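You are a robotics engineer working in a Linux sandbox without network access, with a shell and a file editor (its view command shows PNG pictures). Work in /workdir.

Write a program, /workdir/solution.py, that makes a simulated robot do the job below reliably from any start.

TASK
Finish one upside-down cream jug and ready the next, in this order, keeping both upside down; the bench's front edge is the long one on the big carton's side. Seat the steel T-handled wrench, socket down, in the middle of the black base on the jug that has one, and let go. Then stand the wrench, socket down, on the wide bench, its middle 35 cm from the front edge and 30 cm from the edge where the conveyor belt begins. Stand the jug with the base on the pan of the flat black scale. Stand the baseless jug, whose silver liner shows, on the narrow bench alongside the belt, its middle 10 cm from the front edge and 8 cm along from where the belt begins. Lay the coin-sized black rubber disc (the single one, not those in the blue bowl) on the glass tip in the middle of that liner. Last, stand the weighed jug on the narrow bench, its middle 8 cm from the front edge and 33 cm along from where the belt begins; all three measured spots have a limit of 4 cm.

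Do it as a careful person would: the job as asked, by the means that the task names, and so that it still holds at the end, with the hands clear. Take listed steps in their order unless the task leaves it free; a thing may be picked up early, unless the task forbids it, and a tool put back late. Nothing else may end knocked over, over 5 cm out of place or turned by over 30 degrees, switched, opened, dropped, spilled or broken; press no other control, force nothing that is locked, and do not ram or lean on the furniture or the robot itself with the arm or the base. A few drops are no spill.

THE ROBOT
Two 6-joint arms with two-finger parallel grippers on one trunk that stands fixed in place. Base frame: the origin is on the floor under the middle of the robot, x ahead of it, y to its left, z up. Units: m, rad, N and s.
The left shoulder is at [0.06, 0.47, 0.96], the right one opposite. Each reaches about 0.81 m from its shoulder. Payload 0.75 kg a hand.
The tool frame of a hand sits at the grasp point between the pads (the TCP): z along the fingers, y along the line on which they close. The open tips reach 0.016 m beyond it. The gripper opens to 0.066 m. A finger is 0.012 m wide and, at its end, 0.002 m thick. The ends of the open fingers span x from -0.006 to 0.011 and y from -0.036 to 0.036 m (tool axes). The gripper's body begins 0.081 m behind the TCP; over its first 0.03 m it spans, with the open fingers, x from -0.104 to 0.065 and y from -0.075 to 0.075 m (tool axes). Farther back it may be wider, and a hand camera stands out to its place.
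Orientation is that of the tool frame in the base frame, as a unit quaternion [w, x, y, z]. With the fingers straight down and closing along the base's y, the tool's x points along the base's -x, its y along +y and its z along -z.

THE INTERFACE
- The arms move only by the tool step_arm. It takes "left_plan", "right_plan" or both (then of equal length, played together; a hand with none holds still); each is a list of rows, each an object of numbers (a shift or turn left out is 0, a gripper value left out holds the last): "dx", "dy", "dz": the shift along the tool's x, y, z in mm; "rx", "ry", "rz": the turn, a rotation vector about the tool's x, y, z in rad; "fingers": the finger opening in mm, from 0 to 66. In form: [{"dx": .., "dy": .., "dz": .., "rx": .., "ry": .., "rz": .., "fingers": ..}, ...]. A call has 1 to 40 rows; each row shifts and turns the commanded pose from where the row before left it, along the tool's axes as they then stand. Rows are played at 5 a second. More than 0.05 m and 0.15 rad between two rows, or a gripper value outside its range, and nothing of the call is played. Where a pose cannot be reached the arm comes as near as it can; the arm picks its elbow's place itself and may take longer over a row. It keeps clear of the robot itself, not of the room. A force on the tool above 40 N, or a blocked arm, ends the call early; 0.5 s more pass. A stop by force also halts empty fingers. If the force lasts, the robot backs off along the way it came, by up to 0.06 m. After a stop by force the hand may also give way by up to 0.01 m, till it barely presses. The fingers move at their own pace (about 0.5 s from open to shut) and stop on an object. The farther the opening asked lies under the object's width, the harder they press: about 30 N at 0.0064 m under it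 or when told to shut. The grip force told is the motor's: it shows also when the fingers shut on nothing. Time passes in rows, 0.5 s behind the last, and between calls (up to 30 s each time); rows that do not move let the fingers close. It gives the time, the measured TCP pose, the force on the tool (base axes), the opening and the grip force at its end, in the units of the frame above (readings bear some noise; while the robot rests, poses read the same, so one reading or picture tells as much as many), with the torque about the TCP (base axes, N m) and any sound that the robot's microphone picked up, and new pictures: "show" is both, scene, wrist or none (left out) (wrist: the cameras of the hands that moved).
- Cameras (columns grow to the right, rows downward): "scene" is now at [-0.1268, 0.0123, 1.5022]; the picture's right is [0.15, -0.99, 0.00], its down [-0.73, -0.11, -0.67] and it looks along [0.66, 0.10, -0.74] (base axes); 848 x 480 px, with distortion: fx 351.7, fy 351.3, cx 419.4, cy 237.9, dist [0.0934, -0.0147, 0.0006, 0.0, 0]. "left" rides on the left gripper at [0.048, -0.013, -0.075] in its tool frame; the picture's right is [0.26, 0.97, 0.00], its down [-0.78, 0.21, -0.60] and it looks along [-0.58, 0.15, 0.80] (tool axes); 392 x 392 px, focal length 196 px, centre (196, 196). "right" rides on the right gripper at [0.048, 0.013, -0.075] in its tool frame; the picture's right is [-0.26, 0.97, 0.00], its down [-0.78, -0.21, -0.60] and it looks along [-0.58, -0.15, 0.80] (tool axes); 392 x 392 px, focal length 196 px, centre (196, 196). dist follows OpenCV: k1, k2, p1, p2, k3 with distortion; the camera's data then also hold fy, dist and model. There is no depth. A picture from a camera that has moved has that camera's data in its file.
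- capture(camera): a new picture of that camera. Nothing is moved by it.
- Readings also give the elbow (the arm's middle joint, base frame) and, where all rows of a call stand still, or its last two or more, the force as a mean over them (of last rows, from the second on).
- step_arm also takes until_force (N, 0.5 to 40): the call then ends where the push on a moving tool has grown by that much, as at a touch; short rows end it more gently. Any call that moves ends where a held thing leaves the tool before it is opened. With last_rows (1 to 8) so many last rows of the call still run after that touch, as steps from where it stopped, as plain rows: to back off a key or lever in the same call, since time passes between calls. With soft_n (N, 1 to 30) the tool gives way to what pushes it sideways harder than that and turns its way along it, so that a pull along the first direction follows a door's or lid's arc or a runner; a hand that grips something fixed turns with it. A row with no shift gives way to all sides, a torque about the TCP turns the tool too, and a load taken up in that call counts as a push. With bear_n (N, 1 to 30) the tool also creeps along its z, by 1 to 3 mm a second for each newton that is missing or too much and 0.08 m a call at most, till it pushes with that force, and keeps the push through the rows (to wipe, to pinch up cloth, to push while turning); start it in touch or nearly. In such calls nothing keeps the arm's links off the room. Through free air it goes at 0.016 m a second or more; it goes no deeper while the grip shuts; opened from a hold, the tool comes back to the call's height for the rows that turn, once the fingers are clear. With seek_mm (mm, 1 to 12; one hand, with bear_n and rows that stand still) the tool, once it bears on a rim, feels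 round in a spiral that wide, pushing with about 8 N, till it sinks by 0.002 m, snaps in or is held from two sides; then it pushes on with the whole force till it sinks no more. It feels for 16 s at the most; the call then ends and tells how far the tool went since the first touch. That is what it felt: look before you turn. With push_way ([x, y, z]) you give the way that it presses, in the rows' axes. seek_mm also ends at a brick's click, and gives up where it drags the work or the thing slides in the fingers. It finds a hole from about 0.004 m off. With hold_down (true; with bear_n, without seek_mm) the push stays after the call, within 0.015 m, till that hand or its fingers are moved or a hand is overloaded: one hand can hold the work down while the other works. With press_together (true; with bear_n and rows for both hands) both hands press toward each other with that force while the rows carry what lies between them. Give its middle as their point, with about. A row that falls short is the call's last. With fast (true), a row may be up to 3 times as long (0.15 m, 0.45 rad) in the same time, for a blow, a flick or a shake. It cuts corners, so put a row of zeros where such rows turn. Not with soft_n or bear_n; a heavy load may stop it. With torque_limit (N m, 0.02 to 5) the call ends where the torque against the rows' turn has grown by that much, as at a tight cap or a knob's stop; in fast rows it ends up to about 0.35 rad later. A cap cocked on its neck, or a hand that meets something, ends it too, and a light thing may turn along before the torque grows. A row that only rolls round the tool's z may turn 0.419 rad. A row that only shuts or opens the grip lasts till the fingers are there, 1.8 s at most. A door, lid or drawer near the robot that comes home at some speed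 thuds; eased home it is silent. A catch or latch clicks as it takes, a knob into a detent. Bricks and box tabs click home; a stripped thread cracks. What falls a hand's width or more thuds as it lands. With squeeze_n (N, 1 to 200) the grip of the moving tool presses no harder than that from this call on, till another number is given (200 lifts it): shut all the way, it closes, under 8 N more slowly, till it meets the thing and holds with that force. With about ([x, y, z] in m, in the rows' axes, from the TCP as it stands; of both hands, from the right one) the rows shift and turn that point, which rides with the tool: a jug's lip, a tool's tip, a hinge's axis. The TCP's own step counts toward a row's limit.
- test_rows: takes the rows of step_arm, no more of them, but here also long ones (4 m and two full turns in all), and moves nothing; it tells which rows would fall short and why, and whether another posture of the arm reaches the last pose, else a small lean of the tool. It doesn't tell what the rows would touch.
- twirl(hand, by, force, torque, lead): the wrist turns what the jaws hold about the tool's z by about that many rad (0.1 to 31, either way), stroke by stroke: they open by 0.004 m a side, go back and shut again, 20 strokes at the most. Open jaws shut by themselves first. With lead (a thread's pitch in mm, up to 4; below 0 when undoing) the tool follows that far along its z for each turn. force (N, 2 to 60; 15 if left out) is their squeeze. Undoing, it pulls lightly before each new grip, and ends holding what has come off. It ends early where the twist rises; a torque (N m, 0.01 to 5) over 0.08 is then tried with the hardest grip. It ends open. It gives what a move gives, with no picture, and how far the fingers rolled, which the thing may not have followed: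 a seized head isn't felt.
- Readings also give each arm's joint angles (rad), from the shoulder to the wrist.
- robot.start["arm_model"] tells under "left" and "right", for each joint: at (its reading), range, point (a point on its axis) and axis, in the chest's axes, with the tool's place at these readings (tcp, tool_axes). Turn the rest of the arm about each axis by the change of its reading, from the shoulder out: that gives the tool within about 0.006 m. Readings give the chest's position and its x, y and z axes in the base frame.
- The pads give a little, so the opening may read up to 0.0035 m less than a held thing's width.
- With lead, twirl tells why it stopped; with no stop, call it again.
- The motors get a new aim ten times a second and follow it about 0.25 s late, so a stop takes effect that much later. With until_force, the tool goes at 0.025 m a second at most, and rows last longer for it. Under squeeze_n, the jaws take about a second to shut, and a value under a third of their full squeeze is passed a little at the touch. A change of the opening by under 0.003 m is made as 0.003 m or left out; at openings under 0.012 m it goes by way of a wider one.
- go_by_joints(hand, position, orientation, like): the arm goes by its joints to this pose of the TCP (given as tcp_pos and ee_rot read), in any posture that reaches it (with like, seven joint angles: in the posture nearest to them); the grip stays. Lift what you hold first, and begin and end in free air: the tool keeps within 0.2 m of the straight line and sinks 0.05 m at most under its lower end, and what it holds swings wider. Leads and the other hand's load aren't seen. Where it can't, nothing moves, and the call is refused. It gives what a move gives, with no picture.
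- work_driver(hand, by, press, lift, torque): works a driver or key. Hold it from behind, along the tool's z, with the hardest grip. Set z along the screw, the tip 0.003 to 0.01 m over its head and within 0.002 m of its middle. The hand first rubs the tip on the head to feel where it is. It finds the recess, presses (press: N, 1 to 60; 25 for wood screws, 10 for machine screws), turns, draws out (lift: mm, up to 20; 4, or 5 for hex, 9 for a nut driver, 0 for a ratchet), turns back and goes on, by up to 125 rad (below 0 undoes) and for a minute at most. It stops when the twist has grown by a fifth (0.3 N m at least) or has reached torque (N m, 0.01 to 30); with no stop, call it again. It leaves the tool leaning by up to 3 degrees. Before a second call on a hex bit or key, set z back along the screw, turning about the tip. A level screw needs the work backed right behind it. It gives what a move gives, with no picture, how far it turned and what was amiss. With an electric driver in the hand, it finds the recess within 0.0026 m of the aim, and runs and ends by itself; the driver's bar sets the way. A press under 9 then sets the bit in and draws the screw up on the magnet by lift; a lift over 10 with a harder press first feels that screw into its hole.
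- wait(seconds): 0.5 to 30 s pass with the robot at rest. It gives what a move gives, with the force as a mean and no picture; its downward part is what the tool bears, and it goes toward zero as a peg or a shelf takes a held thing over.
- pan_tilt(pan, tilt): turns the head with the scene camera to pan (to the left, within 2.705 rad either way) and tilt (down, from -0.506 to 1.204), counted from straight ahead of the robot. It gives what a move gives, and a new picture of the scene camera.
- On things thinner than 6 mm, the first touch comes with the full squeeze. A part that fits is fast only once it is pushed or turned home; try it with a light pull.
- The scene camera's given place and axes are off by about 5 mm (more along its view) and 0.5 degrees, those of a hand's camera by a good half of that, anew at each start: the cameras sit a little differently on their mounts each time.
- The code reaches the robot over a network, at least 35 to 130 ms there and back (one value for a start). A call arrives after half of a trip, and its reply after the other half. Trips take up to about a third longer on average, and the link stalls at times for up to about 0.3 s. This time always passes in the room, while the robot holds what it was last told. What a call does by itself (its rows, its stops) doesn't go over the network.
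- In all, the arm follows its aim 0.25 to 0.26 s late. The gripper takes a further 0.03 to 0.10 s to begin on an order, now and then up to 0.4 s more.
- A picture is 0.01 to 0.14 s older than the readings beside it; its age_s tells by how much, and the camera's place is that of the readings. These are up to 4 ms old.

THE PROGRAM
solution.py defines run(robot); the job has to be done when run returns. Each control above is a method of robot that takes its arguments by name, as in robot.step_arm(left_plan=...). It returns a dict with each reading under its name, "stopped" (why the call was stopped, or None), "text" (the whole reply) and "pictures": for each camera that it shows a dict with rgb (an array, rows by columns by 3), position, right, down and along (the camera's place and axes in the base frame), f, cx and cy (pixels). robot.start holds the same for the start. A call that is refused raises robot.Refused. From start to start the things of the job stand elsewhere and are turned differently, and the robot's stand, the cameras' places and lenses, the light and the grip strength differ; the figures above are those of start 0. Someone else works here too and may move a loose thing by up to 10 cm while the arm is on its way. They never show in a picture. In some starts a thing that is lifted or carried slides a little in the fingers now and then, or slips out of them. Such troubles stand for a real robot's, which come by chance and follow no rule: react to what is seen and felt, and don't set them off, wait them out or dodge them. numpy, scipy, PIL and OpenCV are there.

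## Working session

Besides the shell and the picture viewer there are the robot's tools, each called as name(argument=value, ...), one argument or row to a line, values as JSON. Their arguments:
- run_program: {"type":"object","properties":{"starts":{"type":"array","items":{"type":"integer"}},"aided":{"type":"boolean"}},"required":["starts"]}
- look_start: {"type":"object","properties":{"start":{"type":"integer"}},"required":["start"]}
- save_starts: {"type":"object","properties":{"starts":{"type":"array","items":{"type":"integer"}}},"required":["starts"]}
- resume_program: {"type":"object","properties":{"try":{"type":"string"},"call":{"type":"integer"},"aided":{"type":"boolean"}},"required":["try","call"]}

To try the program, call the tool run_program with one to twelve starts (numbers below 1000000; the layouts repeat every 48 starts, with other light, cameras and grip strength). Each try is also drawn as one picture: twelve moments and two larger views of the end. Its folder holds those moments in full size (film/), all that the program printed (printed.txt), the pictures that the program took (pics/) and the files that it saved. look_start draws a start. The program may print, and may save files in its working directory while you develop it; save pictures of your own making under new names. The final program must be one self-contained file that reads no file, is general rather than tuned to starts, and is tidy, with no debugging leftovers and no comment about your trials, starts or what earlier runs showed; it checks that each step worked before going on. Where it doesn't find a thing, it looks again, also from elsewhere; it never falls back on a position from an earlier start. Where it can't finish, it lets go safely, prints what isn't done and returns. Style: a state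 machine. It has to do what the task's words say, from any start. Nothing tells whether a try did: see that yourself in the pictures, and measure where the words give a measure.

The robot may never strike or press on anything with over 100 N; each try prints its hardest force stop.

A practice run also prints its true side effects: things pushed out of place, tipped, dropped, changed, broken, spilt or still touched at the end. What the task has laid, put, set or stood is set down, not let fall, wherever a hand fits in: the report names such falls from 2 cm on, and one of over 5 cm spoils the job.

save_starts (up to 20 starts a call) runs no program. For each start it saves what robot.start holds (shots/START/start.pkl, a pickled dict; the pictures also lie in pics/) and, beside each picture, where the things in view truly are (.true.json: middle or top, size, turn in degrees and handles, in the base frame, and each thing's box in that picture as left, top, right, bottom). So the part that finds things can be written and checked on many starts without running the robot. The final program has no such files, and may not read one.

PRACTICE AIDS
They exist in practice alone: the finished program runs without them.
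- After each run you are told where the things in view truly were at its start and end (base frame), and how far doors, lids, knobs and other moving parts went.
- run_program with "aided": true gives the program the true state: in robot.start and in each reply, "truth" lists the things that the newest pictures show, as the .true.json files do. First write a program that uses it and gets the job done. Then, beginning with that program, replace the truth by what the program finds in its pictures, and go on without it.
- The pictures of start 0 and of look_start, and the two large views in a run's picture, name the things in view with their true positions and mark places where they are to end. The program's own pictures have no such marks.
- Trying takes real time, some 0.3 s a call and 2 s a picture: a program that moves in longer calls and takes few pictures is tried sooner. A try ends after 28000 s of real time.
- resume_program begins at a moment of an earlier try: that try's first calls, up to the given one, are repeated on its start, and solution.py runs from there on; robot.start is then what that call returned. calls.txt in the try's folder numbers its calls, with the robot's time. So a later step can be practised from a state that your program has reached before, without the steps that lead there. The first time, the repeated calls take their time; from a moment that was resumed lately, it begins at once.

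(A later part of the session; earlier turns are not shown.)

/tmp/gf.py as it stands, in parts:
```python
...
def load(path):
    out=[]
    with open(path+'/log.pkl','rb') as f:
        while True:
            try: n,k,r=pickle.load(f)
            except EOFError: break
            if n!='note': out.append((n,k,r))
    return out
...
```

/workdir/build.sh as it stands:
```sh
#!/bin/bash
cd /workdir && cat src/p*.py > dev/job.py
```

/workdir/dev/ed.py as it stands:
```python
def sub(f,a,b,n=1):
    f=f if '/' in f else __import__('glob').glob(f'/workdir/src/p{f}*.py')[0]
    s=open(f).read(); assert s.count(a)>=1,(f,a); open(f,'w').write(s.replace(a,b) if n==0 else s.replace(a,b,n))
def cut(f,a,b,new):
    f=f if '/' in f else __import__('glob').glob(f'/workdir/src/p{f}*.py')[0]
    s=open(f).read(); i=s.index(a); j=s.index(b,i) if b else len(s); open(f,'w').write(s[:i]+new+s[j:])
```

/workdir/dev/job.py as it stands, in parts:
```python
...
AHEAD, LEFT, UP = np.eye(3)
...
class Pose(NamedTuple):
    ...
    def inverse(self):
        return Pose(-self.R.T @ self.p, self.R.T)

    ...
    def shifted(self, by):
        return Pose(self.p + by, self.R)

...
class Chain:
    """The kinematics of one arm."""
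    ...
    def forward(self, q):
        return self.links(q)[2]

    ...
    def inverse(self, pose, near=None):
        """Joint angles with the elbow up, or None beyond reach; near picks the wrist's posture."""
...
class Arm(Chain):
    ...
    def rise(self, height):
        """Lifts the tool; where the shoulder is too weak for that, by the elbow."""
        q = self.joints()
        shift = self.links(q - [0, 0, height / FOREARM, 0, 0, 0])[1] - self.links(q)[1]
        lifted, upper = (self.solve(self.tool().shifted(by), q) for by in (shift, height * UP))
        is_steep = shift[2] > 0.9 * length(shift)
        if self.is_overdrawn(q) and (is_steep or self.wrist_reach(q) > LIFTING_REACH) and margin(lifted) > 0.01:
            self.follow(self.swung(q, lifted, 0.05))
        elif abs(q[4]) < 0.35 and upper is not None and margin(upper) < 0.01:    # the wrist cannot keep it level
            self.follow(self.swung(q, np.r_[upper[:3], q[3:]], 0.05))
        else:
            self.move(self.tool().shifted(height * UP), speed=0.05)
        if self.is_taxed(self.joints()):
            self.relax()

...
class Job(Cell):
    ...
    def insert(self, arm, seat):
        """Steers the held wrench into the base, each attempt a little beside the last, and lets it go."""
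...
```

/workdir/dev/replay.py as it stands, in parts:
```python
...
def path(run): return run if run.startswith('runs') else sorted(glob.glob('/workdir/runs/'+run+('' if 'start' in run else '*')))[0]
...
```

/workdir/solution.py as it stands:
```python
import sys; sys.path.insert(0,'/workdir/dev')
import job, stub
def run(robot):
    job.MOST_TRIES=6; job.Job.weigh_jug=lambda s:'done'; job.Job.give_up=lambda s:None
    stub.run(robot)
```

```bash
cd /workdir && cp solution_run050.py solution.py; for s in 34 82 130; do echo == $s; grep -v ' S \|by_joints' runs/053_start$s/out.txt | sed -n '/ stand_wrench/,$p' | cut -c1-175; done
```

```text
== 34
#48 stand_wrench t=86.7 socket w [ 378. -120. 1000.] y-146 t0 z0.964; based va [383. -98. 841.] y78 t0 z0.72; baseless [522. 144. 841.] y-3 t0 z0.72; rubber t [ 380. -210.  72
  #50-50 choose left z [0.42, -0.88, -0.22] p [ 430.2  -96.8 1028.5] q [ 53.7  31.3  80.8 -50.  -14.2 138.5] dyaw 60 q [  7.3  52.4 100.8   3.2 -50.6  90.4] cpu 0.2
  #54 find H WrenchedJug 0.71/211 [394.6 -97.6 703.5] yaw 78.0 tilt [ 3.3 -0.5] d [ 11.2  10.6 -16.9]
  #56 find H WrenchedJug 0.62/154 [ 399.6 -124.1  711.3] yaw 78.7 tilt [-0.5  0.1] d [ 8.2 -5.   1.3]
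  #50-64 take w 5.0 off [18.5  0.1 -8.7] skew [ 2.7  0.5 -1.8] held-nominal [-1.1  0.6  0.2] cpu 2.5
  #67 held H Wrench 0.55/87 [ 405.1 -119.6  986. ] yaw 38.7 tilt [-2.2 -5.7] d [ 1.5  0.5 -0.8]
  #66-67 check_load w 5.0 socket w [ 377. -117. 1027.] y-147 t3 z0.985 cpu 2.6
  #70 held H Wrench 0.65/93 [670.4 350.3 753.5] yaw 90.3 tilt [0.6 1.5] d [-4.5 -1.5  1.2]
  #69-70 check_load w 5.0 socket w [663. 346. 799.] y-89 t2 z0.761 cpu 2.7
  #72 held H Wrench 0.64/92 [674.  346.9 732.7] yaw 97.4 tilt [0.1 0.2] d [0.5 0.2 0.9]
  #71-72 check_load w 5.0 socket w [666. 343. 778.] y-85 t1 z0.741 cpu 2.6
  #73-79 touch_down True lag [ -7.5   0.6 -14.9] F [-13.6, 0.7, 7.3] cpu 0.0
#83 stand_wrench t=155.1 socket w [667. 344. 756.] y-89 t0 z0.72; based va [383. -98. 841.] y78 t0 z0.72; baseless [522. 144. 841.] y-3 t0 z0.72; rubber t [ 380. -210.  724.] 
#87 weigh_jug t=162.9 socket w [667. 344. 756.] y-89 t0 z0.72; based va [383. -98. 841.] y78 t0 z0.72; baseless [522. 144. 841.] y-3 t0 z0.72; rubber t [ 380. -210.  724.] y-9
The job is done.
calls 87 clock 162.9
== 82
#47 stand_wrench t=82.7 socket w [ 378. -122. 1000.] y-146 t0 z0.964; based va [383. -98. 841.] y78 t0 z0.72; baseless [522. 144. 841.] y-3 t0 z0.72; rubber t [ 380. -210.  72
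  #49-49 choose left z [0.56, -0.8, -0.22] p [ 338.9 -150.  1028.5] q [  70.1   32.3   79.1   61.3  -16.9 -146.8] dyaw 15 q [  4.5  53.1  98.8 -43.4 -55.4 -70.6] cpu 0.2
  #53 find H WrenchedJug 0.59/130 [ 375.2 -107.4  707.9] yaw 87.2 tilt [2.4 0.3] d [ -3.5  -5.4 -12.2]
  #57 find H WrenchedJug NONE near [ 377.1 -121.9  713.1] 
Trouble while standing the wrench on the wide bench: the based is not where it was.
#57 let_go t=106.5 
#60 stand_wrench t=111.4 socket w [ 378. -122. 1000.] y-146 t0 z0.964; based va [383. -98. 841.] y78 t0 z0.72; baseless [522. 144. 841.] y-3 t0 z0.72; rubber t [ 380. -210.  7
  #64 find H BasedJug 0.89/100 [ 371.8 -127.7  720.2] yaw 77.5 tilt [-0.8  1.5] d [-0.8 -1.1 -1.1]
  #64 rest H Wrench 0.84/252 [ 377.1 -124.3  963.6] yaw 32.7 tilt [-1.5  1.7] d [-2.4 -0.5 -0.8]
  #66-66 choose left z [0.42, -0.88, -0.21] p [ 426.4  -88.3 1025.6] q [ 53.5  30.3  85.2 -35.8 -18.9 125.5] dyaw 60 q [  5.9  53.2 101.4   2.1 -54.1  89.9] cpu 0.1
  #70 find H WrenchedJug 0.62/177 [380.5 -83.5 699.4] yaw 71.0 tilt [5.9 1.5] d [  9.8  13.8 -15. ]
  #72 find H WrenchedJug 0.57/152 [ 397.7 -121.1  719.3] yaw 72.0 tilt [-0.6  0.4] d [10.2 -1.1  6.7]
  #66-77 take w 5.3 off [19.5 -6.3 -0.7] skew [ 3.8  0.3 -2.2] held-nominal [0.8 0.4 0.1] cpu 2.5
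Trouble while standing the wrench on the wide bench: the left arm cannot reach [ 0.5 -0.1  1.1].
#77 let_go t=152.3 
  #80 held H Wrench 0.56/99 [686.  368.1 759.7] yaw 111.7 tilt [ 4.9 -2.1] d [ 8.3  5.  -4. ]
  #79-80 check_load w 5.3 socket w [671. 361. 806.] y-67 t6 z0.759 cpu 2.7
  #82 held H Wrench 0.57/94 [669.  352.3 743. ] yaw 106.7 tilt [1.6 0.6] d [-5.  -2.5  3.2]
  #81-82 check_load w 5.3 socket w [661. 348. 788.] y-78 t2 z0.747 cpu 2.7
  #83-92 touch_down True lag [ -7.5   0.9 -13.6] F [-15.7, 2.8, 9.3] cpu 0.0
#99 stand_wrench t=191.4 socket w [668. 350. 756.] y-82 t0 z0.72; based va [383. -98. 841.] y78 t0 z0.72; baseless [522. 144. 841.] y-3 t0 z0.72; rubber t [ 380. -210.  724.] 
#103 weigh_jug t=199.0 socket w [668. 350. 756.] y-82 t0 z0.72; based va [383. -98. 841.] y78 t0 z0.72; baseless [522. 144. 841.] y-3 t0 z0.72; rubber t [ 380. -210.  724.] y-
The job is done.
calls 103 clock 199.0
== 130
#56 stand_wrench t=99.5 socket w [ 379. -121. 1000.] y-145 t0 z0.964; based va [383. -98. 841.] y79 t0 z0.72; baseless [522. 144. 841.] y-3 t0 z0.72; rubber t [ 380. -210.  72
  #58-58 choose left z [0.4, -0.89, -0.22] p [ 427.6  -90.5 1028.5] q [ 53.   30.3  82.6 -52.8 -16.1 140.6] dyaw 60 q [  4.8  52.1 101.7  -1.6 -51.2  92.6] cpu 0.2
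  #62 find H WrenchedJug 0.60/187 [399.3 -97.5 703.1] yaw 79.2 tilt [ 3.5 -0.7] d [ 19.7   1.4 -17.3]
  #64 find H WrenchedJug 0.53/138 [ 399.2 -126.7  711.5] yaw 80.1 tilt [-0.9  0.3] d [ 5.2 -4.7  1. ]
  #58-69 take w 4.6 off [23.8 -9.1 -8.5] skew [ 2.9  0.5 -2. ] held-nominal [-0.7  0.5  0.2] cpu 2.2
  #72 held H Wrench 0.55/86 [ 412.8 -127.8 1001.4] yaw 39.0 tilt [-4.7 -7.5] d [ 1.2  1.4 -1.2]
  #71-72 check_load w 4.6 socket w [ 384. -124. 1044.] y-145 t6 z0.999 cpu 2.6
  #75 held H Wrench 0.56/93 [678.3 361.2 750.4] yaw 114.6 tilt [3.6 3.5] d [ 4.5  2.2 -3.1]
  #74-75 check_load w 4.3 socket w [665. 354. 799.] y-67 t8 z0.752 cpu 2.5
  #77 held H Wrench 0.57/96 [677.3 353.2 730.6] yaw 105.6 tilt [0.2 0.4] d [1.  0.2 0. ]
  #76-77 check_load w 4.3 socket w [660. 346. 780.] y-75 t5 z0.74 cpu 2.5
  #78-85 touch_down True lag [ -5.8   0.3 -13.7] F [-13.9, 2.8, 8.7] cpu 0.0
#89 stand_wrench t=163.4 socket w [663. 344. 756.] y-72 t0 z0.72; based va [383. -98. 841.] y79 t0 z0.72; baseless [522. 144. 841.] y-3 t0 z0.72; rubber t [ 380. -210.  724.] 
#93 weigh_jug t=174.8 socket w [663. 344. 756.] y-72 t0 z0.72; based va [383. -98. 841.] y79 t0 z0.72; baseless [522. 144. 841.] y-3 t0 z0.72; rubber t [ 380. -210.  724.] y-9
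The job is done.
calls 93 clock 174.8
```

```bash
cd /workdir && cat > /tmp/r34.py <<'E'
import sys; sys.path.insert(0,'/workdir/dev')
from job import *; import rec
np.set_printoptions(linewidth=200,suppress=True,precision=1)
L=[x for x in rec.load('/workdir/runs/053_start82') if x[0]!='note']
c=Chain('left')
for n in [*range(52,58),*range(70,79)]:
    nm,k,r=L[n]; q=np.delete(np.array(r['left_joint angles']),2)
    print(n,nm,len(k.get('left_plan',[])),np.degrees(q),np.array(r['left_tcp_pos'])*1000,r['left_gripper_width'],r['left_wrist_force'],r.get('stopped'))
q=np.delete(np.array(L[77][2]['left_joint angles']),2); T=c.forward(q)
for h in np.arange(0,.033,.004):
    q=c.inverse(T.shifted(h*UP),q); print(h,np.degrees(q))
E
./py /tmp/r34.py; cat src/p4*.py
```

```text
52 step_arm 5 [  69.3    2.6  116.7   44.   -21.1 -128.8] [ 291.3   -1.  1064. ] 0.0661 [3.3, -1.4, 5.3] None
53 step_arm 1 [  69.3    2.6  116.8   44.   -21.1 -128.8] [ 291.3   -0.9 1063.7] 0.0661 [3.0, -0.9, 5.4] None
54 step_arm 4 [  70.5    6.3  110.5   22.1  -12.6 -106.6] [ 259.7  -44.8 1063.6] 0.0661 [-6.5, 13.9, -2.1] None
55 go_by_joints 0 [ 73.8  14.7  93.7 -38.   11.  -46.1] [ 248.6  -94.8 1050. ] 0.0661 [-0.8, 17.6, -0.9] None
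56 step_arm 11 [  76.5   27.    85.9 -100.1   29.1   18.5] [ 301.  -123.4 1031.1] 0.0661 [1.2, -4.0, 4.8] None
57 step_arm 1 [  76.5   27.    86.  -100.3   29.1   18.6] [ 301.  -123.1 1030.2] 0.0661 [-0.7, -3.8, 4.8] None
70 step_arm 1 [ 58.2   6.4 121.  -13.4 -28.3 103.9] [ 318.7   11.  1035.4] 0.0661 [2.5, -2.2, 7.0] None
71 step_arm 8 [ 47.3  24.4  90.8 -73.7 -25.5 156.6] [ 421.5  -43.9 1025.3] 0.0661 [-11.5, 12.9, 0.7] None
72 step_arm 1 [ 47.3  24.5  90.7 -73.9 -25.5 156.7] [ 421.8  -44.  1025.4] 0.0661 [-10.7, 11.5, -0.7] None
73 step_arm 3 [ 48.1  28.   83.3 -81.  -23.  165. ] [ 435.6  -64.7 1032.7] 0.04 [-9.4, 12.6, 0.1] None
74 step_arm 6 [ 49.4  33.8  74.9 -86.9 -21.5 172.2] [ 445.4  -92.6 1024.4] 0.04 [-12.5, 16.0, 0.9] None
75 step_arm 3 [ 49.9  35.5  72.2 -88.5 -21.1 174.1] [ 447.6 -101.1 1023.6] 0.04 [-11.4, 13.7, 1.8] None
76 step_arm 1 [ 49.9  35.6  72.1 -89.1 -21.1 174.7] [ 447.7 -101.1 1022.7] 0.04 [-3.4, 4.4, -3.9] None
77 step_arm 6 [ 49.8  35.5  72.1 -89.1 -21.2 174.6] [ 447.8 -101.3 1024.3] 0.0053 [-0.5, 0.2, -0.1] None
78 step_arm 40 [ 10.   32.9  97.2  43.3 -28.1  53.2] [683.2 426.2 924.9] 0.0053 [5.4, -0.6, 2.5] None
0.0 [ 49.8  35.5  72.1 -89.1 -21.2 174.6]
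0.004 [ 49.8  35.3  71.7 -90.6 -21.2 176.2]
0.008 [ 49.8  35.   71.4 -92.2 -21.2 177.9]
0.012 [ 49.8  34.8  71.  -93.8 -21.2 179.6]
0.016 [ 49.8  34.5  70.6 -95.4 -21.3 181.3]
0.02 [ 49.8  34.3  70.2 -96.9 -21.4 183. ]
0.024 [ 49.8  34.1  69.8 -98.5 -21.4 184.7]
0.028 [  49.8   33.9   69.4 -100.1  -21.5  186.4]
0.032 [  49.8   33.7   68.9 -101.7  -21.7  188.1]


# ---------------------------------------------------------------- ways of holding the things

class Hold(NamedTuple):
    tool: Pose       # in the thing's frame
    opening: float   # of the fingers on the way in
    widths: tuple    # least and most that they may read when shut on it
    cost: float
    force: float = 200.0
    play: float = np.pi    # how far the thing may swing in it and still be handled well
    parting: float = 0.0   # how much wider the fingers open on the way out


class Load(NamedTuple):
    name: str
    shape: Shape
    hold: Hold
    pose: Pose       # in the tool's frame
    origin: Pose     # where it was taken
    width: float     # of the fingers on it
    sag: np.ndarray  # of the arm without it
    is_askew: bool = False


def backed(tool, distance):
    return tool.shifted(-distance * tool.R[:, 2])


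def pinch(point, yaw, lean, x=0.004):
    """Fingers down with their tips at the point: the tips' middle, or the place x on them."""
    tool = fingers_down(point, yaw, lean)
    return tool.shifted(-tool.R @ [x, 0.0, 0.016])


def wrench_holds():
    """On the rod: from above at its middle, or next to the socket and nearly level, so that it does not swing round."""
    for yaw in (0.0, np.pi):
        for lean in (0.25, 0.35, 0.5):
            tool = fingers_down(Wrench.ROD_HEIGHT * UP, yaw, lean)
            yield Hold(tool.shifted(-tool.R @ [0.002, 0.0, -0.005]), 0.03, (0.004, 0.012), 2 * abs(lean - 0.35))
        for side, slant, lean in grid([1, -1], np.linspace(-0.45, 0.45, 7), [1.15, 1.25, 1.35]):
            rod, z = heading(yaw), fingers_down(np.zeros(3), yaw + side * np.pi / 2 + slant, lean).R[:, 2]
            y = unit(np.cross(rod, z))
            tool = Pose(0.055 * rod + Wrench.ROD_HEIGHT * UP + 0.008 * z, np.column_stack([np.cross(y, z), y, z]))
            yield Hold(tool, 0.04, (0.002, 0.0085), 2 + 2 * abs(slant) + 25 * (1.35 - lean), play=0.2, parting=0.018)


def rim_holds(radius, depth, azimuths, opening, widths):
    """Across a ring or a wall, the fingers leaning along it."""
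    for azimuth, side, lean in grid(azimuths, [1, -1], [0.0, 0.15, 0.3, 0.45, 0.6]):
        tool = pinch(radius * heading(azimuth) + depth * UP, azimuth + side * np.pi / 2, lean)
        yield Hold(tool, opening, widths, 10 * (lean - 0.1) ** 2)


def disc_holds():
    """Lightly across its rim, for the rubber gives, with the tips' lower corners beside its middle."""
    for yaw, lean in grid(ALL_ROUND, [0.1, 0.2, 0.3, 0.45, 0.6, 0.75]):
        yield Hold(pinch(np.zeros(3), yaw, lean, 0.008), 0.042, (0.019, 0.031), 12 * (lean - 0.22) ** 2, 4.0, 0.24)


HOLDS = {
    "wrench": list(wrench_holds()),
    "based": list(rim_holds(0.048, BasedJug.SEAT + 0.003, [np.pi / 4 + k * np.pi / 2 + d for k in range(4)
                                                             for d in (-0.3, 0.0, 0.3)], 0.044, (0.017, 0.027))),
    "baseless": list(rim_holds(0.074, Jug.top - 0.03, np.arange(1, 16) * np.pi / 8, 0.036, (0.0012, 0.008))),
    "disc": list(disc_holds()),
}
```

```bash
cd /workdir && PYTHONPATH=dev python3 - <<'E'
from ed import *
sub('3','elif abs(q[4]) < 0.35 and upper','elif abs(q[4]) < 0.5 and upper')
E
./build.sh; rm -rf src_bak_1750; cp -r src src_bak_1750; cp dev/stub.py solution.py
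```

```text
(no output)
```

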